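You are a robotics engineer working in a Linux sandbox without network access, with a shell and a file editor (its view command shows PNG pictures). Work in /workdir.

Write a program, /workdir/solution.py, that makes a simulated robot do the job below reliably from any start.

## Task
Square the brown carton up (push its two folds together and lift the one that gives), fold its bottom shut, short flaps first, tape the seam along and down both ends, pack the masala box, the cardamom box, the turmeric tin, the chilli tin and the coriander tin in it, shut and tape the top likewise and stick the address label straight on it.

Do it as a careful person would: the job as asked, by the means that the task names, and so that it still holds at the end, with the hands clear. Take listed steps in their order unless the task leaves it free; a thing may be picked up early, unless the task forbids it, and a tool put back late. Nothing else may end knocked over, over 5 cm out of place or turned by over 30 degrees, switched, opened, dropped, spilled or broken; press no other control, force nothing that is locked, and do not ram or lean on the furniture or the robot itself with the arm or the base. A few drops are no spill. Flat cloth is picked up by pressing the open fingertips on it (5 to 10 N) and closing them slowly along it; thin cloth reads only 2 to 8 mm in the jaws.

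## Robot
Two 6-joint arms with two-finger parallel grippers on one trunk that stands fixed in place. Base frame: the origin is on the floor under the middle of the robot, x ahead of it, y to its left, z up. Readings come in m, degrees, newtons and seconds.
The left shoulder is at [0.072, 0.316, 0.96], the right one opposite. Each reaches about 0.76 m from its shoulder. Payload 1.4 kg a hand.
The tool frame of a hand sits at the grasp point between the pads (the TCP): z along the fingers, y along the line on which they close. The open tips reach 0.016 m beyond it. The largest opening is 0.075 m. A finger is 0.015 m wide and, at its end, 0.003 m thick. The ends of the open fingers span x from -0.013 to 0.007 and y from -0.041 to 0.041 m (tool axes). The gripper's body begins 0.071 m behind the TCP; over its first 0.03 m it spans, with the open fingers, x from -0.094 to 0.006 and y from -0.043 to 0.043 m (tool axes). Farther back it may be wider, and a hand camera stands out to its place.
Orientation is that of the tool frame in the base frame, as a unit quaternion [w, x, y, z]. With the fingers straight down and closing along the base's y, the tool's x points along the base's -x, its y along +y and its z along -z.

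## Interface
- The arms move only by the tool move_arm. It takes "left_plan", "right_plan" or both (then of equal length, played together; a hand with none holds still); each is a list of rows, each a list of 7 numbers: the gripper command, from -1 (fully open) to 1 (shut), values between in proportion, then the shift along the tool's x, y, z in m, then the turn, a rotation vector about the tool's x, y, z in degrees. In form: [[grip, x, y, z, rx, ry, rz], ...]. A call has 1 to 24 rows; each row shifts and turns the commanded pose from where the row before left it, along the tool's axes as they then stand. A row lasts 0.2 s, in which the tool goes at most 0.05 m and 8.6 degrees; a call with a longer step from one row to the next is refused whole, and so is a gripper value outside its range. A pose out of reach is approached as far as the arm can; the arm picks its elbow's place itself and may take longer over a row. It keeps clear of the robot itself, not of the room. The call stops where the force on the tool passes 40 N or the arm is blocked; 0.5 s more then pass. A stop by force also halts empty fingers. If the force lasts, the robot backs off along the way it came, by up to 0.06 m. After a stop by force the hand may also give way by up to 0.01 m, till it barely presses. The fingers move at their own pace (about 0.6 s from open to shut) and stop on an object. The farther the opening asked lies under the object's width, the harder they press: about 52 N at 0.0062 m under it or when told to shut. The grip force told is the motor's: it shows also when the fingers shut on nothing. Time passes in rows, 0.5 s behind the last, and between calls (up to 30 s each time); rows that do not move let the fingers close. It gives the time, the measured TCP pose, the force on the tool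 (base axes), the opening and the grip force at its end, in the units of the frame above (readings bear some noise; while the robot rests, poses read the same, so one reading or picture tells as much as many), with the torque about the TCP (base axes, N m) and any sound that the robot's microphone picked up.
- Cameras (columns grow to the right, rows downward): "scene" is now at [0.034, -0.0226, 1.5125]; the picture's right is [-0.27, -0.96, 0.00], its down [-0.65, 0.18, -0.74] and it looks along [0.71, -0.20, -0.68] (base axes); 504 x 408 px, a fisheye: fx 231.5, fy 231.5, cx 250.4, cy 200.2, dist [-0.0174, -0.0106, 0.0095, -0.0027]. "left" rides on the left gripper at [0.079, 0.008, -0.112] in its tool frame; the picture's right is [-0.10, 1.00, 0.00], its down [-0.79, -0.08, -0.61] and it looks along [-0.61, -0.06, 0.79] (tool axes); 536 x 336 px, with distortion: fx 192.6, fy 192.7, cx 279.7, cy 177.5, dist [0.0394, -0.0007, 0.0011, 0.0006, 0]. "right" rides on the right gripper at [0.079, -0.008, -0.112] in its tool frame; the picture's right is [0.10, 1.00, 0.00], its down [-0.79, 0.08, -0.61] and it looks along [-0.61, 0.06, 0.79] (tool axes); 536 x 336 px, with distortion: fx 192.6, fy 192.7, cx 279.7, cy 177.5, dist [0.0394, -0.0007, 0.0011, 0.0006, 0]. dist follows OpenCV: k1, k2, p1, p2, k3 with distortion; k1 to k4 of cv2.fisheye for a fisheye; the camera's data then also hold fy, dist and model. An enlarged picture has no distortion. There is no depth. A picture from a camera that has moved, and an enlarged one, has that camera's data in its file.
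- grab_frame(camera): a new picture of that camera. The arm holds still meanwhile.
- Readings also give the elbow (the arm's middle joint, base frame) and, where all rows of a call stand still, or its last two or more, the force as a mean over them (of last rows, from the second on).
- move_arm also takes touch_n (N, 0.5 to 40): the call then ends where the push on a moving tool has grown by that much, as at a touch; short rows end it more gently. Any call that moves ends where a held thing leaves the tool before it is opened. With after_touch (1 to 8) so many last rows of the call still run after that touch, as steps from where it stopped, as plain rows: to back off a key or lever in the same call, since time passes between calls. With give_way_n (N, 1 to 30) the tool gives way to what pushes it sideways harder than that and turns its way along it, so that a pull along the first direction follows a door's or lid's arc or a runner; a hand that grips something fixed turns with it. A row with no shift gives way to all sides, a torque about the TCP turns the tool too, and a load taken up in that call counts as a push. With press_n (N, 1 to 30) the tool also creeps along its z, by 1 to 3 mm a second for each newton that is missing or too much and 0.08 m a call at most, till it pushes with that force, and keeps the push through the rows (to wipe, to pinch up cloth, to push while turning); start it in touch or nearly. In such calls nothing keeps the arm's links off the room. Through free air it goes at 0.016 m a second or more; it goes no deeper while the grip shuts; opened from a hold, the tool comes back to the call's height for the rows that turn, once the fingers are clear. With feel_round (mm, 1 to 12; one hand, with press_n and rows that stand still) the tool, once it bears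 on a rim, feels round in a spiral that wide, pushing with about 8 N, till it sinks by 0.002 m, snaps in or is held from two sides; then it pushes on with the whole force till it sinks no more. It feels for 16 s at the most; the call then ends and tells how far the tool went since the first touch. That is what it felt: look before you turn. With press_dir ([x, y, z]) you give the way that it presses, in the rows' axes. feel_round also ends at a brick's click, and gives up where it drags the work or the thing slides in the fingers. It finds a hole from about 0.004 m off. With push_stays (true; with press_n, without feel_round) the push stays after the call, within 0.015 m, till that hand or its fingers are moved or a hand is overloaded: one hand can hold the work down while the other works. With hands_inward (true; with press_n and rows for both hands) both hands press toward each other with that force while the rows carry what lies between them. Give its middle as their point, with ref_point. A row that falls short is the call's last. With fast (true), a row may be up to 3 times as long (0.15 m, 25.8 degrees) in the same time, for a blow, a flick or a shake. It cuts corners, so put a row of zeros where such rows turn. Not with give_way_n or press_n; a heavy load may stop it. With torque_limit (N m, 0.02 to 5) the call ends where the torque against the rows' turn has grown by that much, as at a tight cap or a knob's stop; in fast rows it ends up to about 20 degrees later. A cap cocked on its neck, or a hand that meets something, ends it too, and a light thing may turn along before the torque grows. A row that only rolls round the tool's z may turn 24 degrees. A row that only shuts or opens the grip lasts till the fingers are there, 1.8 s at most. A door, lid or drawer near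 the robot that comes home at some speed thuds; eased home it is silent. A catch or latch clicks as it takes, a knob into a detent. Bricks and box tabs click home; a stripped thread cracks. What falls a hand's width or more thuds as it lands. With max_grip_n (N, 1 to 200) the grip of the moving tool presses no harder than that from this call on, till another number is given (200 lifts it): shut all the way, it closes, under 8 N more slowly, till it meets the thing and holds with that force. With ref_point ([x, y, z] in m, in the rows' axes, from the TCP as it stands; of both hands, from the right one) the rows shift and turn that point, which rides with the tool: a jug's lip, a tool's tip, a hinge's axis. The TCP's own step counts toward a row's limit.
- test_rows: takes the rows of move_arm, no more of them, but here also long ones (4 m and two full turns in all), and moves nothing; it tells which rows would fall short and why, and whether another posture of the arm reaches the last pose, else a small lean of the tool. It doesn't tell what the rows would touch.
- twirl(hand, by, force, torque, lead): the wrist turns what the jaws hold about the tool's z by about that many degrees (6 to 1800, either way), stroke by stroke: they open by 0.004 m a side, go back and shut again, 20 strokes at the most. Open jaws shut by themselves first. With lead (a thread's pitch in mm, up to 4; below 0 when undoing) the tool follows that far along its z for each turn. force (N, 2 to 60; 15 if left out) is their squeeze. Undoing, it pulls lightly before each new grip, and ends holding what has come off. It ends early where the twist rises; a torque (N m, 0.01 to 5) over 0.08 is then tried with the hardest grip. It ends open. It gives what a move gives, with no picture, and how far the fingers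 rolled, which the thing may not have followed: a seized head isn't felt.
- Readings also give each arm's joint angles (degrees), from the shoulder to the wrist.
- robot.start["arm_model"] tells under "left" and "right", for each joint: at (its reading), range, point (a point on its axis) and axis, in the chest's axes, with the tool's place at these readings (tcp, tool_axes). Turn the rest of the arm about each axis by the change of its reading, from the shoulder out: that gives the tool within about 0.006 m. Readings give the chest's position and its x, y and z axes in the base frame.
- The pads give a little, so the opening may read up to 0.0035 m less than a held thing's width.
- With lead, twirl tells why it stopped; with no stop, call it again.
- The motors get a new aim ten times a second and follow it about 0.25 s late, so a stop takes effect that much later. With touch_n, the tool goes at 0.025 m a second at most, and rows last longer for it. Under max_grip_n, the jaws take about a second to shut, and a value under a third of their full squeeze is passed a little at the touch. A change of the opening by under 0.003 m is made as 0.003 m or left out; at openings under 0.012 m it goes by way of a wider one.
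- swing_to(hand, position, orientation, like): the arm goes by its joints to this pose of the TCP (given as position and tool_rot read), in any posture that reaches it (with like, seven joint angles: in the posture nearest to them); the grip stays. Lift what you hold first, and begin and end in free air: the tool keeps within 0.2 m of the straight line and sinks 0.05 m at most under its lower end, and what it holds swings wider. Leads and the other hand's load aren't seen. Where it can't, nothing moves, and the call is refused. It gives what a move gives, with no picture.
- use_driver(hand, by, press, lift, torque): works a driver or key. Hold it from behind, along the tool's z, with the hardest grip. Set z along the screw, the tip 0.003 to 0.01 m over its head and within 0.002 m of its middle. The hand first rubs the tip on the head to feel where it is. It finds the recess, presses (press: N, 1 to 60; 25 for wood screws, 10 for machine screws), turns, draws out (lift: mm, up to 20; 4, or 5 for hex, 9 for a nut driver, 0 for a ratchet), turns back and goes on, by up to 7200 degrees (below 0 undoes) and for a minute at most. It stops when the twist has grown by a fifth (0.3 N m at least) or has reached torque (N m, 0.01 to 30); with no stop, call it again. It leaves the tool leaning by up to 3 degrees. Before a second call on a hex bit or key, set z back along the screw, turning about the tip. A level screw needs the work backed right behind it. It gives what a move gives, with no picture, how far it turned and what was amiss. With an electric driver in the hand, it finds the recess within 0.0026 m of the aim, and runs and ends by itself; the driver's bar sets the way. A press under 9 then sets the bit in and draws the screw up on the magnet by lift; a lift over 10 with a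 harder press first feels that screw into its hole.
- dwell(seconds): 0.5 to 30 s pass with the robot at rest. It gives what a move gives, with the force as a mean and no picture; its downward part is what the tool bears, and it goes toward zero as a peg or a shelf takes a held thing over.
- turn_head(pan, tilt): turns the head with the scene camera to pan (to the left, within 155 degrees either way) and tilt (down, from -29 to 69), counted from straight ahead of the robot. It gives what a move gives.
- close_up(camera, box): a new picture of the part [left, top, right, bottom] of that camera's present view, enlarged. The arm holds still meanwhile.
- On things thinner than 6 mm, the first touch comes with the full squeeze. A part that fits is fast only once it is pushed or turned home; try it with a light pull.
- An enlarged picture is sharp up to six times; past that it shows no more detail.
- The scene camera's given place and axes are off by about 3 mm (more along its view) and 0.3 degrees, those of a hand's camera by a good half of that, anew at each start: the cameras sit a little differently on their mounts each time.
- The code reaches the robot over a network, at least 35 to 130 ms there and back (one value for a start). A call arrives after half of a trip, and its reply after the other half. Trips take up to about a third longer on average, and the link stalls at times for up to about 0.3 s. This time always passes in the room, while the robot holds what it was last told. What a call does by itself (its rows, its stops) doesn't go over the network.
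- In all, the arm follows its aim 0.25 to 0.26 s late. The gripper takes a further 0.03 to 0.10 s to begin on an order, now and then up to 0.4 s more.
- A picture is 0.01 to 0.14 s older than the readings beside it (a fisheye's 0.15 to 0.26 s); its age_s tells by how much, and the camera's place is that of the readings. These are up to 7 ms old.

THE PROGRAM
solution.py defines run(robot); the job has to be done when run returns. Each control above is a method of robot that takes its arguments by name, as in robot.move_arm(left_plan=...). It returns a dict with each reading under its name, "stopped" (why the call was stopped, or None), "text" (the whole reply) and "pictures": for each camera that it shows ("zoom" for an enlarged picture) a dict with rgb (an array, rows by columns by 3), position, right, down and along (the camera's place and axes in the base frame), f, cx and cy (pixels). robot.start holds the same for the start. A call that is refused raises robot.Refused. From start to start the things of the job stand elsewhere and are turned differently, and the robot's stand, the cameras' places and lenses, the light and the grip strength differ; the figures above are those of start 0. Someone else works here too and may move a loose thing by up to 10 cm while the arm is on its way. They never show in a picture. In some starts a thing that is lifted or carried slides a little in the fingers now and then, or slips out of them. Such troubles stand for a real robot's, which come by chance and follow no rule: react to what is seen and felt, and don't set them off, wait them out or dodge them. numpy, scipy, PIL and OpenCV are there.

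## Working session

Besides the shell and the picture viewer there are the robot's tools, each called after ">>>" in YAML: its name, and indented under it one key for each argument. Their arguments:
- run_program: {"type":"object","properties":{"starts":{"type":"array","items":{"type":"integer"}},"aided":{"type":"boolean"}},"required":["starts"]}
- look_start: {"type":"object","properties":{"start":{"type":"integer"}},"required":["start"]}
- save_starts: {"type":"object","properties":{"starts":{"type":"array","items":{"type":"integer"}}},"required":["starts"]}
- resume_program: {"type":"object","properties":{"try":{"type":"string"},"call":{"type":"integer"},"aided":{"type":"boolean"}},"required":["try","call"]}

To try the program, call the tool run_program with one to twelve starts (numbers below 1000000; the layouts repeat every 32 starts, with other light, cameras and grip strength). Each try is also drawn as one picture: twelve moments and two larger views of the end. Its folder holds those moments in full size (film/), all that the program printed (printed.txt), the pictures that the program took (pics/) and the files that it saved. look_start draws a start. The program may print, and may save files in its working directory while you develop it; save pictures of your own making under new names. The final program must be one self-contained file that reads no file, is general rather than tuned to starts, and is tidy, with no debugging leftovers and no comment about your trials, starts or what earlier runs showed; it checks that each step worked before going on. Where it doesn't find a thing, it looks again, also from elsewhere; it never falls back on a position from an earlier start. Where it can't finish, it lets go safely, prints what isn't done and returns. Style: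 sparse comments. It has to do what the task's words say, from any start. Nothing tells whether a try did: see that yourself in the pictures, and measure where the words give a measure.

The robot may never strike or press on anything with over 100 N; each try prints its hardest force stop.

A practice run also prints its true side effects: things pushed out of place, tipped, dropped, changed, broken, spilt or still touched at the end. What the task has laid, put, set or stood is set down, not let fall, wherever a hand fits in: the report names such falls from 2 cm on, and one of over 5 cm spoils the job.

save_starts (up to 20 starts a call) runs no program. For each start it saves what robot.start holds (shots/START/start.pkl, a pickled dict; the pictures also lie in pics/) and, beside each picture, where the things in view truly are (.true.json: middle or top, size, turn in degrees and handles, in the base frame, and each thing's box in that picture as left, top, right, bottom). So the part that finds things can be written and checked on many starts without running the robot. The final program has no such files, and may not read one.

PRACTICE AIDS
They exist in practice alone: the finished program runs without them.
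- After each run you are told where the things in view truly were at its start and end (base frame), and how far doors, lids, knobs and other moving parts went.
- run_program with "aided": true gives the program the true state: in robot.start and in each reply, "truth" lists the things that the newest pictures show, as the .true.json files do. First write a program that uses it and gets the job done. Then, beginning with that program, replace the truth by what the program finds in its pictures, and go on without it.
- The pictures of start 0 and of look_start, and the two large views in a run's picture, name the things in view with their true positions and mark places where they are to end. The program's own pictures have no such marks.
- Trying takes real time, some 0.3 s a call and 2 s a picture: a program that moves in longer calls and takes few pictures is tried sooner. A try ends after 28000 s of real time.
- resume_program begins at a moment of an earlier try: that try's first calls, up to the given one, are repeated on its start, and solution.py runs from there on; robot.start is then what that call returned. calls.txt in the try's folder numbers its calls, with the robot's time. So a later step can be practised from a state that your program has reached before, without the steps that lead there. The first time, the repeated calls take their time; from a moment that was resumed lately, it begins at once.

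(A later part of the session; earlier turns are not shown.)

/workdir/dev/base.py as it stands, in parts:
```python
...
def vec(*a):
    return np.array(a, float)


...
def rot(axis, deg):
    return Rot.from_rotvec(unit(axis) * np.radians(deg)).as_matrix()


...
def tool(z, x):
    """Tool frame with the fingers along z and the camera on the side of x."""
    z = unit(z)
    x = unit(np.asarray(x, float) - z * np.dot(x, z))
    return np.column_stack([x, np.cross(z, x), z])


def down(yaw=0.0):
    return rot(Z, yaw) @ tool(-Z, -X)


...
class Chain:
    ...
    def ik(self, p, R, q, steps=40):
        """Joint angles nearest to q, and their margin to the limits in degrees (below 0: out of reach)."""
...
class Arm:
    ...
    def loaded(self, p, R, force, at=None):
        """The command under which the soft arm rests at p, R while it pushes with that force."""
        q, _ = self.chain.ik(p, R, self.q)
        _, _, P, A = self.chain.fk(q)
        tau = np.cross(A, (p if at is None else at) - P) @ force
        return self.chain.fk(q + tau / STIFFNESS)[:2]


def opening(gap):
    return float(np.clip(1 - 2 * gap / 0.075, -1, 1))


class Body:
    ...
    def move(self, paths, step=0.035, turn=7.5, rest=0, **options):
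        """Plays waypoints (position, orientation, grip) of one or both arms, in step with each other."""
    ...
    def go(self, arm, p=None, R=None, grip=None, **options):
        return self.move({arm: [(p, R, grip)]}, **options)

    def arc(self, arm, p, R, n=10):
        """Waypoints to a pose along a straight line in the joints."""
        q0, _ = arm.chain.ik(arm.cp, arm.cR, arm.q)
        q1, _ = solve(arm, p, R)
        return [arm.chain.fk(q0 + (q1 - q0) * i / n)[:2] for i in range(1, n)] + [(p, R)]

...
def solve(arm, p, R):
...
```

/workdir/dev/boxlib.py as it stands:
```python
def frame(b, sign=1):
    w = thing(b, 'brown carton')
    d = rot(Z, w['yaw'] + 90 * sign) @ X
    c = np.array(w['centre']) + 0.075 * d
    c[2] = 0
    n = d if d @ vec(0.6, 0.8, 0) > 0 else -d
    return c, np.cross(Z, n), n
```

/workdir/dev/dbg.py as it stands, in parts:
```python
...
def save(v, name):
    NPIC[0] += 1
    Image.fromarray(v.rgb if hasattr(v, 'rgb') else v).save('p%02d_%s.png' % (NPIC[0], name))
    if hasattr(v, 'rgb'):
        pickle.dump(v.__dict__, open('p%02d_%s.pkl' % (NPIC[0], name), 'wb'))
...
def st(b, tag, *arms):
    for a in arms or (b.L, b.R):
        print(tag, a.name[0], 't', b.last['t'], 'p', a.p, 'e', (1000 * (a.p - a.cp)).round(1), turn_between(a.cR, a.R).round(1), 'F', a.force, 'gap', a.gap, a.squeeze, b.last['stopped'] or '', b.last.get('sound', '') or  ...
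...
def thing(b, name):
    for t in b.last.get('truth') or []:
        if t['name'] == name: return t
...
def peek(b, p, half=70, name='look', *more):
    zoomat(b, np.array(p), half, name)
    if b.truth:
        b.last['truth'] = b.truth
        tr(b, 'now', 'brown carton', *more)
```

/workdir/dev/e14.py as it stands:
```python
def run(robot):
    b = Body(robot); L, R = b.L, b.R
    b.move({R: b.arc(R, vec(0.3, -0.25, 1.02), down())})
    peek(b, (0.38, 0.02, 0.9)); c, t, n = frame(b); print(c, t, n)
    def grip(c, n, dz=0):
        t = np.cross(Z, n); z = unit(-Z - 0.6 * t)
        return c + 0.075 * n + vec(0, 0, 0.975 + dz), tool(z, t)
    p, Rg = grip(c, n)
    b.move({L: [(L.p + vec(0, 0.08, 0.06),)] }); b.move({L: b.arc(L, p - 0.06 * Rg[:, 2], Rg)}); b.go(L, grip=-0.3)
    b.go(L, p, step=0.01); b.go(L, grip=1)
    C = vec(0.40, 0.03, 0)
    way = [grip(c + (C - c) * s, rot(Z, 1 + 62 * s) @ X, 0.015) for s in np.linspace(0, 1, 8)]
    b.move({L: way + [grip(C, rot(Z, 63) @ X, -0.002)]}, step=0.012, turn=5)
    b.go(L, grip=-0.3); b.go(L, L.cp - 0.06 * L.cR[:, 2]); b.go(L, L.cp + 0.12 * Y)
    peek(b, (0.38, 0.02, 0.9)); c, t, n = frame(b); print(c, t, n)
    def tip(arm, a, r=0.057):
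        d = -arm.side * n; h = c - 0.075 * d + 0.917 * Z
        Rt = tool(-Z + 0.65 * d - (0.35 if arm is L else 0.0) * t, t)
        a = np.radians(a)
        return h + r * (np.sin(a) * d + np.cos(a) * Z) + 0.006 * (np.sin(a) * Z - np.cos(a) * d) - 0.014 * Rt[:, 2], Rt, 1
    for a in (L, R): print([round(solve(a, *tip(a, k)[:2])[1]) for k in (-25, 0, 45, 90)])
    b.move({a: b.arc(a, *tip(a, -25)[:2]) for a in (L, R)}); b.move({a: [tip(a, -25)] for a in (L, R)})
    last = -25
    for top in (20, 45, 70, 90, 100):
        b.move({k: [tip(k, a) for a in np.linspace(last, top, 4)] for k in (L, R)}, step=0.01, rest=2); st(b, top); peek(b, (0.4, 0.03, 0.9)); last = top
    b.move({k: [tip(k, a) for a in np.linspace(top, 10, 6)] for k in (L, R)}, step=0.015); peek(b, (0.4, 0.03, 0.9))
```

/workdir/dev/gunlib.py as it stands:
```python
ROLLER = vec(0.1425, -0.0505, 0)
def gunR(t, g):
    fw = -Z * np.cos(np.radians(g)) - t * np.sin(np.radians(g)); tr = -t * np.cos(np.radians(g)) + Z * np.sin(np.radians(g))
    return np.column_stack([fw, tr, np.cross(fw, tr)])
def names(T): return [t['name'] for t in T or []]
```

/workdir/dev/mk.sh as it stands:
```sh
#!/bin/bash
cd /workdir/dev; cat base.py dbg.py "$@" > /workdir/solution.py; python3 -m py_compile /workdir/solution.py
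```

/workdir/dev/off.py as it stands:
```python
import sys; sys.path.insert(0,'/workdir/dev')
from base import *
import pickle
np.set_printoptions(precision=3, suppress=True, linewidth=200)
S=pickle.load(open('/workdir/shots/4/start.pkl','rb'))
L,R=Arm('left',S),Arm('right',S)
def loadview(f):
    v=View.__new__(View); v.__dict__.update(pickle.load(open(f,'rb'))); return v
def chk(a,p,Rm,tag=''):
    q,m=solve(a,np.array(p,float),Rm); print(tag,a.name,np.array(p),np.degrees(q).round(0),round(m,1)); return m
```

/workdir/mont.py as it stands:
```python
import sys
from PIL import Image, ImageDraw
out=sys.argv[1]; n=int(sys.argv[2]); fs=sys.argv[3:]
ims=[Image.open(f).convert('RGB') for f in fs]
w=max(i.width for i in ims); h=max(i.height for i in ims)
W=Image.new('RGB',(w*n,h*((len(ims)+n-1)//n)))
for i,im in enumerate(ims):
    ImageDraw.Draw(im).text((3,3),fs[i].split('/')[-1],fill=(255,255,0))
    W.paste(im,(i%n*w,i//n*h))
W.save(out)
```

>>> resume_program:
  try: "024_start28"
  call: 56
  aided: true

```text
start 28: the program ran to its end; ended at 213 s after 30 calls; force stops 0; side effects: none; picture: runs/027_start28/film.png
truly, at the start (base frame, m): brown carton middle [0.415, 0.075, 0.742], turned -90.0 degrees; masala box middle [0.49, 0.444, 0.758], turned -144.0 degrees; brown carton inside top [0.37, 0.075, 0.818], turned -90.0 degrees; cardamom box middle [0.553, 0.277, 0.758], turned 27.0 degrees; turmeric tin middle [0.27, 0.364, 0.76], turned -55.0 degrees; chilli tin middle [0.374, 0.37, 0.76], turned 18.0 degrees; coriander tin middle [0.624, 0.187, 0.76], turned -115.0 degrees; address label middle [0.405, -0.43, 0.815], turned -90.0 degrees; label feeder middle [0.431, -0.43, 0.777], turned -90.0 degrees; red tape gun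 middle [0.438, -0.281, 0.769], turned 2.0 degrees; brown carton left bottom flap middle [0.33, 0.11, 0.748], turned to 0.0 degrees (shut 90.0, open 0.0); brown carton left wall middle [0.415, 0.11, 0.748], turned to 2.0 degrees (shut 90.0, open 0.0); brown carton front bottom flap middle [0.326, 0.075, 0.742], turned to 0.0 degrees (shut 90.0, open 0.0); brown carton left top flap middle [0.5, 0.11, 0.748], turned to 0.0 degrees (shut 90.0, open 0.0); brown carton right bottom flap middle [0.33, -0.11, 0.744], turned to -0.0 degrees (shut 90.0, open 0.0); brown carton front top flap middle [0.504, 0.075, 0.742], turned to 0.0 degrees (shut 90.0, open 0.0)
truly, at the end (base frame, m): brown carton middle [0.285, 0.013, 0.866], turned -89.0 degrees; masala box middle [0.49, 0.444, 0.758], turned -144.0 degrees; brown carton inside top [0.362, 0.014, 0.911], turned -89.0 degrees; cardamom box middle [0.553, 0.277, 0.758], turned 27.0 degrees; turmeric tin middle [0.27, 0.364, 0.76], turned -55.0 degrees; chilli tin middle [0.374, 0.37, 0.76], turned 18.0 degrees; coriander tin middle [0.624, 0.187, 0.76], turned -115.0 degrees; address label middle [0.405, -0.43, 0.815], turned -90.0 degrees; brown carton right bottom flap middle [0.364, -0.062, 0.912], turned to 92.4 degrees (shut 90.0, open 0.0); brown carton left bottom flap middle [0.361, 0.085, 0.913], turned to 90.9 degrees (shut 90.0, open 0.0); brown carton right wall middle [0.364, -0.1, 0.866], turned to 88.4 degrees (shut 90.0, open 0.0); brown carton left wall middle [0.361, 0.124, 0.866], turned to 88.4 degrees (shut 90.0, open 0.0); brown carton front bottom flap middle [0.285, 0.013, 0.955], turned to -1.4 degrees (shut 90.0, open 0.0); brown carton back bottom flap middle [0.442, 0.011, 0.955], turned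 to -4.9 degrees (shut 90.0, open 0.0); brown carton back wall middle [0.439, 0.011, 0.866], turned to 91.6 degrees (shut 90.0, open 0.0); brown carton right top flap middle [0.364, -0.1, 0.782], turned to -0.0 degrees (shut 90.0, open 0.0)
truly, parts that move: brown carton left bottom flap turns from 90 (shut) to 0 (open) degrees: 0 at the start, 0 to 157.9 on the way, 90.9 at the end; brown carton left wall turns from 90 (shut) to 0 (open) degrees: 2 at the start, 2 to 88.8 on the way, 88.4 at the end; brown carton front bottom flap turns from 90 (shut) to 0 (open) degrees: 0 at the start, -1.5 to 0 on the way, -1.4 at the end; brown carton left top flap turns from 90 (shut) to 0 (open) degrees: 0 at the start, 0 to 0 on the way, -0 at the end; brown carton right bottom flap turns from 90 (shut) to 0 (open) degrees: -0 at the start, -0 to 160.1 on the way, 92.4 at the end; brown carton front top flap turns from 90 (shut) to 0 (open) degrees: 0 at the start, 0 to 0 on the way, 0 at the end; brown carton right wall turns from 90 (shut) to 0 (open) degrees: 87.4 at the start, 87.4 to 88.8 on the way, 88.4 at the end; brown carton back bottom flap turns from 90 (shut) to 0 (open) degrees: -4.9 at the start, -4.9 to -4.9 on the way, -4.9 at the end
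8 p [0.3545 0.0742 0.9054] e [ 0.7 -6.5  5.4] [-0.1 -2.5  2. ] F [-2.98  1.08  1.3 ] gap 0.0 44.3  
125 r t 151.8 p [ 0.3578 -0.0458  0.9055] e [1.6 8.9 5.5] [ 0.1 -3.1 -1.9] F [-3.22 -1.07  1.29] gap 0.0 44.9  
   truth: bbf=-5; brown carton [0.278, 0.015, 0.866] yaw -89.0 tilt 90; bw=93; fbf=-2; lbf=121; lw=87; rbf=124; rtf=-0; rw=87
   truth: bbf=-5; brown carton [0.278, 0.015, 0.866] yaw -89.0 tilt 90; bw=93; fbf=-2; lbf=71; lw=87; rbf=71; rtf=-0; rw=87
125 l t 158.4 p [0.3547 0.0731 0.9051] e [ 0.9 -7.6  5.1] [ 0.1 -2.7  2. ] F [-2.06  0.27  1.93] gap 0.0 44.8  
125 r t 158.4 p [ 0.3565 -0.0455  0.9055] e [0.3 9.2 5.5] [-0.  -2.8 -1.9] F [-3.23 -1.03  1.65] gap 0.0 44.2  
   truth: bbf=-5; brown carton [0.278, 0.015, 0.866] yaw -89.0 tilt 90; bw=93; fbf=-2; lbf=120; lw=87; rbf=124; rtf=-0; rw=87
   truth: bbf=-5; brown carton [0.278, 0.014, 0.866] yaw -89.0 tilt 90; bw=93; fbf=-2; lbf=71; lw=87; rbf=71; rtf=-0; rw=87
155 l t 165.1 p [0.3548 0.087  0.8835] e [  1.3 -11.2   4.5] [-0.1 -3.4  1.5] F [-1.36 -0.75  2.  ] gap 0.0 44.4  
155 r t 165.1 p [ 0.3581 -0.0599  0.8827] e [ 1.6 12.3  3.7] [ 0.  -3.4 -1.6] F [-2.75  0.43  1.27] gap 0.0 45.3  
   truth: brown carton [0.278, 0.015, 0.866] yaw -89.0 tilt 90; bw=93; fbf=-2; lbf=147; ltf=-0; lw=87; rbf=150; rtf=-0; rw=87
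   truth: bbf=-5; brown carton [0.278, 0.015, 0.866] yaw -89.0 tilt 90; bw=93; fbf=-2; lbf=80; lw=87; rbf=82; rtf=-0; rw=87
170 l t 172.3 p [0.3526 0.097  0.8762] e [ -0.6 -14.5   3.6] [ 0.5 -3.6  0.8] F [ 1.92 -6.81  1.75] gap 0.0 44.5  
170 r t 172.3 p [ 0.3559 -0.0696  0.8772] e [-0.9 15.9  4.6] [-0.3 -4.3 -0.4] F [1.58 7.57 5.96] gap 0.0 44.1  
   truth: brown carton [0.279, 0.015, 0.866] yaw -89.0 tilt 90; bw=92; fbf=-2; lbf=158; ltf=-0; lw=88; rbf=160; rtf=-0; rw=88
   truth: bbf=-5; brown carton [0.281, 0.014, 0.866] yaw -89.0 tilt 90; bw=93; fbf=-2; lbf=98; lw=87; rbf=98; rtf=-0; rw=87
185 l t 179.6 p [0.3588 0.0963 0.8776] e [  5.8 -29.7   7.7] [-0.4 -8.   2.5] F [ -0.06 -12.79   7.54] gap 0.0 44.5  
185 r t 179.6 p [ 0.3617 -0.0706  0.878 ] e [ 4.7 29.4  8.1] [ 0.8 -7.4 -1.1] F [-0.5  11.13  6.57] gap 0.0 44.2  
   truth: brown carton [0.288, 0.011, 0.866] yaw -89.0 tilt 90; bw=91; fbf=-2; lbf=154; ltf=-0; lw=89; rbf=157; rtf=-0; rw=89
   truth: bbf=-5; brown carton [0.285, 0.013, 0.866] yaw -89.0 tilt 90; bw=92; fbf=-1; lbf=91; lw=88; rbf=92; rtf=-0; rw=88
   truth: bbf=-5; brown carton [0.285, 0.013, 0.866] yaw -89.0 tilt 90; bw=92; fbf=-1; lbf=91; lw=88; rbf=92; rtf=-0; rw=88
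```

```bash
cd /workdir; cat $(ls -d runs/* | tail -1)/printed.txt | cut -c1-200 | head -18
```

```text
   truth: bbf=-5; brown carton [0.278, 0.015, 0.866] yaw -89.0 tilt 90; fbf=-2; lbf=71; ltf=-0; lw=87; rbf=71; rtf=-0; rw=87
125 l t 115.0 p [0.3536 0.073  0.9052] e [-0.2 -7.7  5.2] [ 0.1 -2.6  2. ] F [-2.85  0.84  1.42] gap 0.0 44.6  
125 r t 115.0 p [ 0.3566 -0.0457  0.9055] e [0.4 9.  5.5] [ 0.  -2.8 -1.8] F [-3.16 -1.37  1.35] gap 0.0 44.5  
125 l t 145.5 p [0.3537 0.073  0.9052] e [-0.1 -7.7  5.2] [ 0.1 -2.6  2. ] F [-2.62  0.81  1.5 ] gap 0.0 45.3  
125 r t 145.5 p [ 0.3566 -0.0457  0.9055] e [0.4 9.  5.5] [ 0.  -2.8 -1.8] F [-3.19 -1.21  1.23] gap 0.0 44.2  
   truth: bbf=-5; brown carton [0.278, 0.015, 0.866] yaw -89.0 tilt 90; bw=93; fbf=-2; lbf=120; lw=87; rbf=124; rtf=-0; rw=87
   truth: bbf=-5; brown carton [0.278, 0.015, 0.866] yaw -89.0 tilt 90; bw=93; fbf=-2; lbf=71; lw=87; rbf=71; rtf=-0; rw=87
125 l t 151.8 p [0.3545 0.0742 0.9054] e [ 0.7 -6.5  5.4] [-0.1 -2.5  2. ] F [-2.98  1.08  1.3 ] gap 0.0 44.3  
125 r t 151.8 p [ 0.3578 -0.0458  0.9055] e [1.6 8.9 5.5] [ 0.1 -3.1 -1.9] F [-3.22 -1.07  1.29] gap 0.0 44.9  
   truth: bbf=-5; brown carton [0.278, 0.015, 0.866] yaw -89.0 tilt 90; bw=93; fbf=-2; lbf=121; lw=87; rbf=124; rtf=-0; rw=87
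   truth: bbf=-5; brown carton [0.278, 0.015, 0.866] yaw -89.0 tilt 90; bw=93; fbf=-2; lbf=71; lw=87; rbf=71; rtf=-0; rw=87
125 l t 158.4 p [0.3547 0.0731 0.9051] e [ 0.9 -7.6  5.1] [ 0.1 -2.7  2. ] F [-2.06  0.27  1.93] gap 0.0 44.8  
125 r t 158.4 p [ 0.3565 -0.0455  0.9055] e [0.3 9.2 5.5] [-0.  -2.8 -1.9] F [-3.23 -1.03  1.65] gap 0.0 44.2  
   truth: bbf=-5; brown carton [0.278, 0.015, 0.866] yaw -89.0 tilt 90; bw=93; fbf=-2; lbf=120; lw=87; rbf=124; rtf=-0; rw=87
   truth: bbf=-5; brown carton [0.278, 0.014, 0.866] yaw -89.0 tilt 90; bw=93; fbf=-2; lbf=71; lw=87; rbf=71; rtf=-0; rw=87
155 l t 165.1 p [0.3548 0.087  0.8835] e [  1.3 -11.2   4.5] [-0.1 -3.4  1.5] F [-1.36 -0.75  2.  ] gap 0.0 44.4  
155 r t 165.1 p [ 0.3581 -0.0599  0.8827] e [ 1.6 12.3  3.7] [ 0.  -3.4 -1.6] F [-2.75  0.43  1.27] gap 0.0 45.3  
   truth: brown carton [0.278, 0.015, 0.866] yaw -89.0 tilt 90; bw=93; fbf=-2; lbf=147; ltf=-0; lw=87; rbf=150; rtf=-0; rw=87
```

```bash
cd /workdir/dev; tail -4 ../runs/027_start28/calls.txt; sed -i 's/for top in (20, 45, 70, 90, 100):/for top in (30, 65, 90, 100):/; s/b.move({R: b.arc(R, vec(0.3, -0.25, 1.02), down())})/b.move({a: [(a.p + vec(0, a.side * 0.06, 0.05),)] for a in (L, R)}); b.move({R: b.arc(R, vec(0.3, -0.25, 1.02), down())})/; s/b.move({L: \[(L.p + vec(0, 0.08, 0.06),)\] }); //' e14.py; ./mk.sh boxlib.py e14.py
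```

```text
83 182.6 s move_arm
84 182.6 s close_up
85 213.3 s dwell
86 213.4 s close_up
```

>>> resume_program:
  try: "027_start28"
  call: 83
  aided: true

```text
start 28: the program ran to its end; ended at 221 s after 25 calls; force stops 0; side effects: none; picture: runs/028_start28/film.png
truly, at the start (base frame, m): brown carton middle [0.415, 0.075, 0.742], turned -90.0 degrees; masala box middle [0.49, 0.444, 0.758], turned -144.0 degrees; brown carton inside top [0.37, 0.075, 0.818], turned -90.0 degrees; cardamom box middle [0.553, 0.277, 0.758], turned 27.0 degrees; turmeric tin middle [0.27, 0.364, 0.76], turned -55.0 degrees; chilli tin middle [0.374, 0.37, 0.76], turned 18.0 degrees; coriander tin middle [0.624, 0.187, 0.76], turned -115.0 degrees; address label middle [0.405, -0.43, 0.815], turned -90.0 degrees; label feeder middle [0.431, -0.43, 0.777], turned -90.0 degrees; red tape gun middle [0.438, -0.281, 0.769], turned 2.0 degrees; brown carton left bottom flap middle [0.33, 0.11, 0.748], turned to 0.0 degrees (shut 90.0, open 0.0); brown carton left wall middle [0.415, 0.11, 0.748], turned to 2.0 degrees (shut 90.0, open 0.0); brown carton front bottom flap middle [0.326, 0.075, 0.742], turned to 0.0 degrees (shut 90.0, open 0.0); brown carton left top flap middle [0.5, 0.11, 0.748], turned to 0.0 degrees (shut 90.0, open 0.0); brown carton right bottom flap middle [0.33, -0.11, 0.744], turned to -0.0 degrees (shut 90.0, open 0.0); brown carton front top flap middle [0.504, 0.075, 0.742], turned to 0.0 degrees (shut 90.0, open 0.0)
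truly, at the end (base frame, m): brown carton middle [0.356, -0.051, 0.866], turned -28.0 degrees; masala box middle [0.49, 0.444, 0.758], turned -144.0 degrees; brown carton inside top [0.392, 0.017, 0.911], turned -28.0 degrees; cardamom box middle [0.553, 0.277, 0.758], turned 27.0 degrees; turmeric tin middle [0.27, 0.364, 0.76], turned -55.0 degrees; chilli tin middle [0.374, 0.37, 0.76], turned 18.0 degrees; coriander tin middle [0.624, 0.187, 0.76], turned -115.0 degrees; address label middle [0.405, -0.43, 0.815], turned -90.0 degrees; brown carton front bottom flap middle [0.37, -0.025, 0.942], turned to 49.8 degrees (shut 90.0, open 0.0); brown carton back bottom flap middle [0.42, 0.057, 0.943], turned to 48.1 degrees (shut 90.0, open 0.0); brown carton back wall middle [0.433, 0.082, 0.866], turned to 92.6 degrees (shut 90.0, open 0.0); brown carton left bottom flap middle [0.329, 0.049, 0.913], turned to 90.9 degrees (shut 90.0, open 0.0); brown carton right bottom flap middle [0.461, -0.017, 0.912], turned to 92.2 degrees (shut 90.0, open 0.0); brown carton left wall middle [0.296, 0.068, 0.866], turned to 87.4 degrees (shut 90.0, open 0.0); brown carton front top flap middle [0.356, -0.051, 0.778], turned to -0.4 degrees (shut 90.0, open 0.0); brown carton back top flap middle [0.433, 0.081, 0.778], turned to 1.6 degrees (shut 90.0, open 0.0)
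truly, parts that move: brown carton left bottom flap turns from 90 (shut) to 0 (open) degrees: 0 at the start, 0 to 157.9 on the way, 90.9 at the end; brown carton left wall turns from 90 (shut) to 0 (open) degrees: 2 at the start, 2 to 88.8 on the way, 87.4 at the end; brown carton front bottom flap turns from 90 (shut) to 0 (open) degrees: 0 at the start, -1.5 to 90.3 on the way, 49.8 at the end; brown carton left top flap turns from 90 (shut) to 0 (open) degrees: 0 at the start, 0 to 0 on the way, -0 at the end; brown carton right bottom flap turns from 90 (shut) to 0 (open) degrees: -0 at the start, -0 to 160.1 on the way, 92.2 at the end; brown carton front top flap turns from 90 (shut) to 0 (open) degrees: 0 at the start, -0.9 to 0.5 on the way, -0.4 at the end; brown carton right wall turns from 90 (shut) to 0 (open) degrees: 87.4 at the start, 87.4 to 88.8 on the way, 87.4 at the end; brown carton back bottom flap turns from 90 (shut) to 0 (open) degrees: -4.9 at the start, -4.9 to 90.4 on the way, 48.1 at the end
   truth: bbf=-5; brown carton [0.285, 0.013, 0.866] yaw -89.0 tilt 90; bw=92; fbf=-1; lbf=91; ltf=-0; lw=88; rbf=92; rw=88
[0.36   0.0143 0.    ] [-0.0175  0.9998  0.    ] [0.9998 0.0175 0.    ]
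   truth: bbf=-4; brown carton [0.358, -0.045, 0.866] yaw -28.0 tilt 90; btf=1; bw=93; fbf=-1; lbf=91; lw=87; rbf=92
[0.3932 0.0212 0.    ] [-0.8829  0.4695  0.    ] [0.4695 0.8829 0.    ]
[17, 19, 27, 38]
[48, 47, 50, 54]
30 l t 211.2 p [0.4188 0.0827 0.9777] e [ 1.4  7.5 -2.9] [-1.5  0.4  1.7] F [7.22 5.61 4.19] gap 0.0 44.5  
30 r t 211.2 p [ 0.3503 -0.0406  0.9802] e [-15.1  -9.4  -0.9] [ 2.9  1.9 -0.7] F [-5.31 -8.4   2.68] gap 0.0 44.1  
   truth: bbf=14; brown carton [0.355, -0.051, 0.866] yaw -28.0 tilt 90; bw=93; fbf=14; ftf=0; lbf=91; lw=87; rbf=92; rw=87
65 l t 213.8 p [0.4063 0.0584 0.9568] e [ 1.  6. -1.] [-1.  -0.   1.8] F [6.5  4.52 5.11] gap 0.0 44.5  
65 r t 213.8 p [ 0.3584 -0.0183  0.9581] e [-19.1  -9.9  -0.2] [ 3.4  2.7 -0.3] F [-4.2  -7.92  6.06] gap 0.0 44.5  
   truth: bbf=59; brown carton [0.356, -0.05, 0.866] yaw -28.0 tilt 90; bw=93; fbf=57; ftf=-1; lbf=91; lw=87; rbf=92; rw=87
90 l t 215.8 p [0.401  0.0479 0.9386] e [-0.6  2.5  4.3] [-0.4 -0.1  1.4] F [1.91 3.99 5.94] gap 0.0 44.4  
90 r t 215.8 p [ 0.3692 -0.0022  0.9407] e [-12.   -0.8   6. ] [ 0.6  2.1 -0.5] F [-1.99 -3.78  6.49] gap 0.0 44.2  
   truth: bbf=84; brown carton [0.355, -0.051, 0.866] yaw -28.0 tilt 90; bw=93; fbf=89; ftf=0; lbf=91; lw=87; rbf=92; rw=87
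100 l t 217.8 p [0.4002 0.0465 0.9318] e [-1.3  1.2  7.5] [ 0.5 -0.4  1. ] F [ 4.82  7.09 13.61] gap 0.0 44.3  
100 r t 217.8 p [ 0.3702 -0.0007  0.9372] e [-11.1   0.6  12.5] [-0.5  2.7 -0.4] F [-1.76 -8.49 17.25] gap 0.0 44.6  
   truth: bbf=90; brown carton [0.356, -0.05, 0.866] yaw -28.0 tilt 90; btf=2; bw=93; fbf=90; lbf=91; lw=87; rbf=92; rw=87
   truth: bbf=48; brown carton [0.356, -0.051, 0.866] yaw -28.0 tilt 90; bw=93; fbf=50; ftf=-0; lbf=91; lw=87; rbf=92; rw=87
```

```bash
cd /workdir/dev; cat > t8.py <<'EOF'
from off import *
GP=vec(-0.047,-0.0178,0)
for pitch in (10,15,25):
  GR=rot(Y,-pitch)@tool(-Z,X)
  for p in ((0.33,-0.13),(0.33,-0.17),(0.36,-0.15),(0.30,-0.15)):
    s=''
    for g in (-30,-40,-50,-60):
        G=rot(Z,g); P=vec(*p,0.769)
        best=-99
        for j6 in (100,-100):
            q,m=R.chain.ik(P,G@GR,np.radians([25,35,80,30,90,j6])); best=max(best,m)
        q2,m2=R.chain.ik(P+0.08*Z,G@GR,q)
        s+=' | %d: rev %d norm %d'%(g,best,solve(R,P+G@vec(-0.038,0,0),down(g))[1])
    print(pitch,p,s)
print(np.degrees(q))
EOF
python3 t8.py
```

```text
10 (0.33, -0.13)  | -30: rev 12 norm 53 | -40: rev 23 norm 46 | -50: rev 33 norm 36 | -60: rev 43 norm 26
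10 (0.33, -0.17)  | -30: rev 6 norm 48 | -40: rev 17 norm 48 | -50: rev 27 norm 43 | -60: rev 37 norm 33
10 (0.36, -0.15)  | -30: rev 5 norm 55 | -40: rev 16 norm 52 | -50: rev 26 norm 42 | -60: rev 36 norm 32
10 (0.3, -0.15)  | -30: rev 14 norm 44 | -40: rev 24 norm 44 | -50: rev 34 norm 37 | -60: rev 44 norm 27
15 (0.33, -0.13)  | -30: rev 14 norm 53 | -40: rev 25 norm 46 | -50: rev 35 norm 36 | -60: rev 45 norm 26
15 (0.33, -0.17)  | -30: rev 8 norm 48 | -40: rev 19 norm 48 | -50: rev 30 norm 43 | -60: rev 40 norm 33
15 (0.36, -0.15)  | -30: rev 7 norm 55 | -40: rev 18 norm 52 | -50: rev 29 norm 42 | -60: rev 39 norm 32
15 (0.3, -0.15)  | -30: rev 16 norm 44 | -40: rev 27 norm 44 | -50: rev 37 norm 37 | -60: rev 47 norm 27
25 (0.33, -0.13)  | -30: rev 19 norm 53 | -40: rev 30 norm 46 | -50: rev 41 norm 36 | -60: rev 50 norm 26
25 (0.33, -0.17)  | -30: rev 13 norm 48 | -40: rev 24 norm 48 | -50: rev 35 norm 43 | -60: rev 45 norm 33
25 (0.36, -0.15)  | -30: rev 11 norm 55 | -40: rev 23 norm 52 | -50: rev 34 norm 42 | -60: rev 44 norm 32
25 (0.3, -0.15)  | -30: rev 22 norm 44 | -40: rev 33 norm 44 | -50: rev 43 norm 37 | -60: rev 52 norm 27
[ 52.986  34.823 122.529  32.973 112.895 -64.915]
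```

```bash
cd /workdir/dev; tail -3 ../runs/028_start28/calls.txt; cat >> gunlib.py <<'EOF'
GP, GR = vec(-0.047, -0.0178, -0.002), rot(Y, -15) @ tool(-Z, X)
def gpose(r, t, gam):
    G = gunR(t, gam); return r + G @ (GP - ROLLER), G @ GR
def gunerr(b):
    g = thing(b, 'red tape gun'); R = b.R
    G = R.R @ GR.T; o = R.p - G @ GP
    c, h = np.array(g['centre']), np.array(g['handles'][0])
    h0 = o + G @ vec(-0.0927, -0.0178, 0)
    print('   gun err centre', (1000 * (c - o)).round(), 'handle', (1000 * (h - h0)).round(), 'tilt', g['tilt'], g['yaw'], g['foot_top_z'])
    return (c - o) + ((c - o) - (h - h0)) * 1.5
EOF
cat > e16.py <<'EOF'
def run(robot):
    b = Body(robot); L, R = b.L, b.R
    peek(b, (0.38, 0.02, 0.9)); c, t, n = frame(b); print(c, t, n)
    b.move({a: [(a.p + a.side * 0.1 * n + 0.03 * Z,)] for a in (L, R)})
    b.move({R: b.arc(R, vec(0.33, -0.3, 0.95), down())})
    g = thing(b, 'red tape gun'); print(g)
    gc = np.array(g['centre']); G = rot(Z, g['yaw'])
    h = gc + G @ vec(-0.085, -0.0178, -0.003); Rg = down(g['yaw'])
    b.move({R: [(h + vec(0, 0, 0.1), Rg, -0.6), (h,)]}); b.go(R, grip=1)
    b.go(R, R.cp + 0.08 * Z, step=0.02)
    b.move({R: [(vec(0.29, -0.14, 0.85), down(-42)), (vec(0.29, -0.14, 0.778),)]}, step=0.02)
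    b.go(R, grip=-0.6); b.go(R, R.cp + 0.1 * Z)
    g = thing(b, 'red tape gun'); print(g)
    gc = np.array(g['centre']); G = rot(Z, g['yaw'])
    h = gc + G @ GP
    b.move({R: b.arc(R, h + 0.1 * Z, G @ GR)}); b.go(R, h - 0.003 * Z); b.go(R, grip=1); st(b, 'regrasp', R); gunerr(b)
    b.go(R, R.cp + 0.12 * Z - 0.03 * Y, step=0.02); gunerr(b)
    top = c + 0.919 * Z
    r0 = top - 0.18 * t - 0.05 * Z
    print(solve(R, *gpose(r0, t, -20)))
    way = b.arc(R, *gpose(r0 + 0.1 * Z, t, -20))
    b.move({R: way}, rest=3); st(b, 'up', R); gunerr(b)
    RL = tool(-Z - 0.6 * t, t); pl = top + 0.06 * t - 0.014 * RL[:, 2]
    b.move({L: b.arc(L, pl + 0.08 * Z, RL)}); b.go(L, grip=opening(0.06))
    b.move({L: [L.loaded(pl, RL, -14 * Z)]}, step=0.01, rest=2); st(b, 'pin', L)
    peek(b, top - 0.05 * t + 0.05 * Z, 90); save(b.frame('left'), 'left'); save(b.frame('right'), 'right')
    b.move({R: [gpose(r0, t, -20)]}, step=0.01, rest=3); st(b, 'low', R); gunerr(b)
    peek(b, top - 0.05 * t + 0.05 * Z, 90)
EOF
./mk.sh boxlib.py gunlib.py e16.py
```

```text
106 217.9 s close_up
107 220.8 s move_arm
108 220.9 s close_up
```

>>> resume_program:
  try: "028_start28"
  call: 107
  aided: true

```text
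start 28: the program crashed; ended at 252 s after 17 calls; force stops 1, the hardest at 52 N; side effects: none; picture: runs/029_start28/film.png
truly, at the start (base frame, m): brown carton middle [0.415, 0.075, 0.742], turned -90.0 degrees; masala box middle [0.49, 0.444, 0.758], turned -144.0 degrees; brown carton inside top [0.37, 0.075, 0.818], turned -90.0 degrees; cardamom box middle [0.553, 0.277, 0.758], turned 27.0 degrees; turmeric tin middle [0.27, 0.364, 0.76], turned -55.0 degrees; chilli tin middle [0.374, 0.37, 0.76], turned 18.0 degrees; coriander tin middle [0.624, 0.187, 0.76], turned -115.0 degrees; address label middle [0.405, -0.43, 0.815], turned -90.0 degrees; label feeder middle [0.431, -0.43, 0.777], turned -90.0 degrees; red tape gun middle [0.438, -0.281, 0.769], turned 2.0 degrees; brown carton left bottom flap middle [0.33, 0.11, 0.748], turned to 0.0 degrees (shut 90.0, open 0.0); brown carton left wall middle [0.415, 0.11, 0.748], turned to 2.0 degrees (shut 90.0, open 0.0); brown carton front bottom flap middle [0.326, 0.075, 0.742], turned to 0.0 degrees (shut 90.0, open 0.0); brown carton left top flap middle [0.5, 0.11, 0.748], turned to 0.0 degrees (shut 90.0, open 0.0); brown carton right bottom flap middle [0.33, -0.11, 0.744], turned to -0.0 degrees (shut 90.0, open 0.0); brown carton front top flap middle [0.504, 0.075, 0.742], turned to 0.0 degrees (shut 90.0, open 0.0)
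truly, at the end (base frame, m): brown carton middle [0.356, -0.051, 0.866], turned -28.0 degrees; masala box middle [0.49, 0.444, 0.758], turned -144.0 degrees; brown carton inside top [0.392, 0.017, 0.911], turned -28.0 degrees; cardamom box middle [0.553, 0.277, 0.758], turned 27.0 degrees; turmeric tin middle [0.27, 0.364, 0.76], turned -55.0 degrees; chilli tin middle [0.374, 0.37, 0.76], turned 18.0 degrees; coriander tin middle [0.624, 0.187, 0.76], turned -115.0 degrees; brown carton back bottom flap middle [0.42, 0.057, 0.943], turned to 48.1 degrees (shut 90.0, open 0.0); brown carton back wall middle [0.433, 0.082, 0.866], turned to 92.6 degrees (shut 90.0, open 0.0); brown carton left bottom flap middle [0.329, 0.049, 0.913], turned to 90.9 degrees (shut 90.0, open 0.0); brown carton right bottom flap middle [0.461, -0.017, 0.912], turned to 92.2 degrees (shut 90.0, open 0.0); brown carton front bottom flap middle [0.37, -0.025, 0.942], turned to 49.8 degrees (shut 90.0, open 0.0); brown carton left wall middle [0.296, 0.068, 0.866], turned to 87.4 degrees (shut 90.0, open 0.0); brown carton back top flap middle [0.433, 0.081, 0.778], turned to 1.6 degrees (shut 90.0, open 0.0); brown carton right wall middle [0.494, -0.036, 0.866], turned to 87.4 degrees (shut 90.0, open 0.0); brown carton left top flap middle [0.296, 0.068, 0.782], turned to -0.0 degrees (shut 90.0, open 0.0)
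truly, parts that move: brown carton left bottom flap turns from 90 (shut) to 0 (open) degrees: 0 at the start, 0 to 90.9 on the way, 90.9 at the end; brown carton left wall turns from 90 (shut) to 0 (open) degrees: 2 at the start, 2 to 88.4 on the way, 87.4 at the end; brown carton front bottom flap turns from 90 (shut) to 0 (open) degrees: 0 at the start, -1.4 to 90.3 on the way, 49.8 at the end; brown carton left top flap turns from 90 (shut) to 0 (open) degrees: 0 at the start, 0 to 0 on the way, -0 at the end; brown carton right bottom flap turns from 90 (shut) to 0 (open) degrees: -0 at the start, -0 to 92.4 on the way, 92.2 at the end; brown carton front top flap turns from 90 (shut) to 0 (open) degrees: 0 at the start, -0.9 to 0.5 on the way, -0.4 at the end; brown carton right wall turns from 90 (shut) to 0 (open) degrees: 88.4 at the start, 87.4 to 88.4 on the way, 87.4 at the end; brown carton back bottom flap turns from 90 (shut) to 0 (open) degrees: -4.9 at the start, -4.9 to 90.4 on the way, 48.1 at the end
   truth: bbf=48; brown carton [0.356, -0.051, 0.866] yaw -28.0 tilt 90; bw=93; fbf=50; ftf=-0; lbf=91; lw=87; rbf=92; rw=87
[0.3912 0.0152 0.    ] [-0.8829  0.4695  0.    ] [0.4695 0.8829 0.    ]
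   [t=222.2] left hand out of reach, approached as far as the arm can: row 3 (row 3: joint 4 at its end (1 is at the shoulder); short by 0.018 m and 0.0 degrees)
{'name': 'red tape gun', 'centre': [0.438, -0.281, 0.769], 'size': [0.307, 0.125, 0.058], 'yaw': 2.0, 'tilt': 0, 'foot_top_z': [0.74, 0.798], 'handles': [[0.346, -0.302, 0.769]]}
{'name': 'red tape gun', 'centre': [0.352, -0.206, 0.769], 'size': [0.307, 0.125, 0.058], 'yaw': -46.0, 'tilt': 0, 'foot_top_z': [0.74, 0.798], 'handles': [[0.275, -0.151, 0.769]]}
   [t=243.0] STOP stopped in row 3 (right hand): the force on the tool passed its limit at 52 N (the readings are from after the stop); the commanded pose is now the measured one
regrasp r t 244.2 p [ 0.2995 -0.1982  0.8038] e [-4.3 -0.5 -2. ] [-0.9 -1.  -0.4] F [-0.02 -0.23  1.2 ] gap 0.0 42.1  
   gun err centre [ 29.   3. -40.] handle [ 28.   4. -33.] tilt 0 -46.0 [0.74, 0.798]
   gun err centre [  24.   32. -157.] handle [  23.   32. -150.] tilt 0 -46.0 [0.74, 0.798]
(array([ 0.0793,  0.8383,  0.912 ,  0.3207,  0.5318, -0.0799]), np.float64(28.472517492243384))
   [t=251.7] right hand out of reach, approached as far as the arm can: row 9 (row 9: the arm is stretched; short by 0.02 m and 4.0 degrees)
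up r t 251.7 p [ 0.6199 -0.0955  1.0926] e [0. 0. 0.] [0. 0. 0.] F [-2.9 -1.1 -0.2] gap 0.0 42.3  
Traceback (most recent call last):
  File "solution.py", line 372, in run
    b.move({R: way}, rest=3); st(b, 'up', R); gunerr(b)
                                              ~~~~~~^^^
  File "solution.py", line 347, in gunerr
    c, h = np.array(g['centre']), np.array(g['handles'][0])
                    ~^^^^^^^^^^
TypeError: 'NoneType' object is not subscriptable
```

```bash
cd /workdir; d=$(ls -d runs/* | tail -1); python3 mont.py /tmp/m.png 2 $d/p0[2-5]*.png; tail -3 $d/calls.txt
```

```text
122 246.1 s move_arm
123 249.3 s move_arm
124 251.7 s move_armTraceback (most recent call last):
  File "/workdir/mont.py", line 4, in <module>
    ims=[Image.open(f).convert('RGB') for f in fs]
         ~~~~~~~~~~^^^
    fp = builtins.open(filename, "rb")
FileNotFoundError: [Errno 2] No such file or directory: 'runs/029_start28/p0[2-5]*.png'
```

View /tmp/m.png

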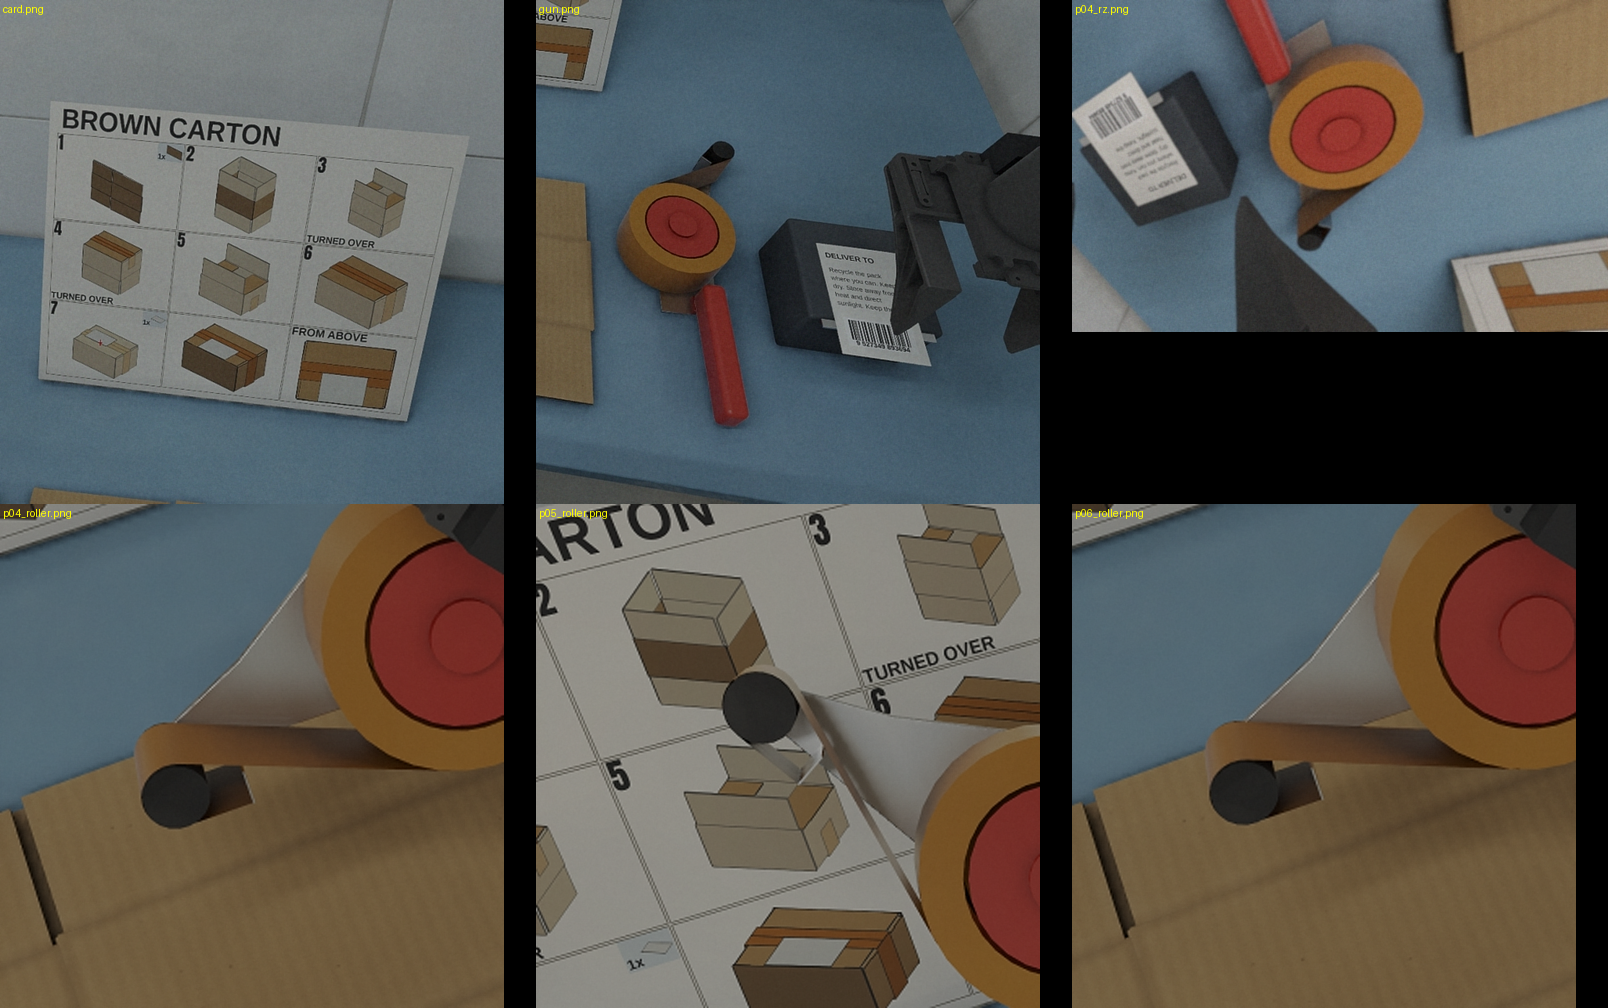

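```bash
cd /workdir; d=runs/029_start28; tail -16 $d/calls.txt | tr '\n' ';'; ls $d/pics $d/film; python3 - <<'EOF'
import pickle,numpy as np
np.set_printoptions(precision=1,suppress=True)
for n,t,q,dq,tau in pickle.load(open('/workdir/runs/029_start28/jlog.pkl','rb')): print(n,t,np.degrees(q),np.degrees(dq))
EOF
```

```text
109 220.9 s close_up;110 222.2 s move_arm;111 224.8 s move_arm;112 226.6 s move_arm;113 227.8 s move_arm;114 229.2 s move_arm;115 232.3 s move_arm;116 233.3 s move_arm;117 234.5 s move_arm;118 238.1 s move_arm;119 241.6 s move_arm;120 243.0 s move_arm;121 244.2 s move_arm;122 246.1 s move_arm;123 249.3 s move_arm;124 251.7 s move_arm;runs/029_start28/film:
00_180s.png
01_191s.png
02_191s.png
03_203s.png
04_214s.png
05_214s.png
06_221s.png
07_221s.png
08_233s.png
09_246s.png
10_246s.png
11_252s.png

runs/029_start28/pics:
139_scene.json
139_scene.png
140_zoom.json
140_zoom.png
right 224.8 [  0.4   8.6 102.7  68.9  88.7   0.2] [-0.4  0.9 -1.6  0.5  1.3 -0.2]
right 226.6 [  0.4  31.4 117.7  33.3  89.2  -2.2] [-0.4  0.4 -0.8 -1.9  0.8  0.2]
right 227.8 [  0.3  31.4 118.   31.7  89.5  -2.4] [-0.3  0.4 -1.1 -0.3  0.5  0.4]
right 229.2 [  0.4  21.4 112.3  47.8  89.5  -2.5] [-0.4 -0.2 -1.5  0.1  0.5  0.5]
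right 232.3 [ 27.4  21.7 129.8  30.9  88.6  67.7] [-1.   1.1 -1.6 -1.9  1.4  0.7]
right 233.3 [ 27.4  21.7 129.9  29.3  88.8  67.8] [-1.   1.1 -1.7 -0.3  1.2  0.6]
right 234.5 [ 27.1   8.5 119.8  51.   88.8  67.6] [-0.7  0.8 -1.5  1.4  1.2  0.8]
right 241.6 [ 44.4   3.7 131.7  45.2 103.3 -89.3] [-1.   1.3 -1.2 -0.8  1.7 -1.3]
right 244.2 [ 44.8  15.9 138.1  28.9 109.3 -88.8] [-0.  -0.1 -0.  -0.8  1.  -0. ]
right 246.1 [ 38.9  -5.  128.6  56.7 109.5 -95. ] [ 0.6 -1.   0.2  0.6  0.9  0.5]
```

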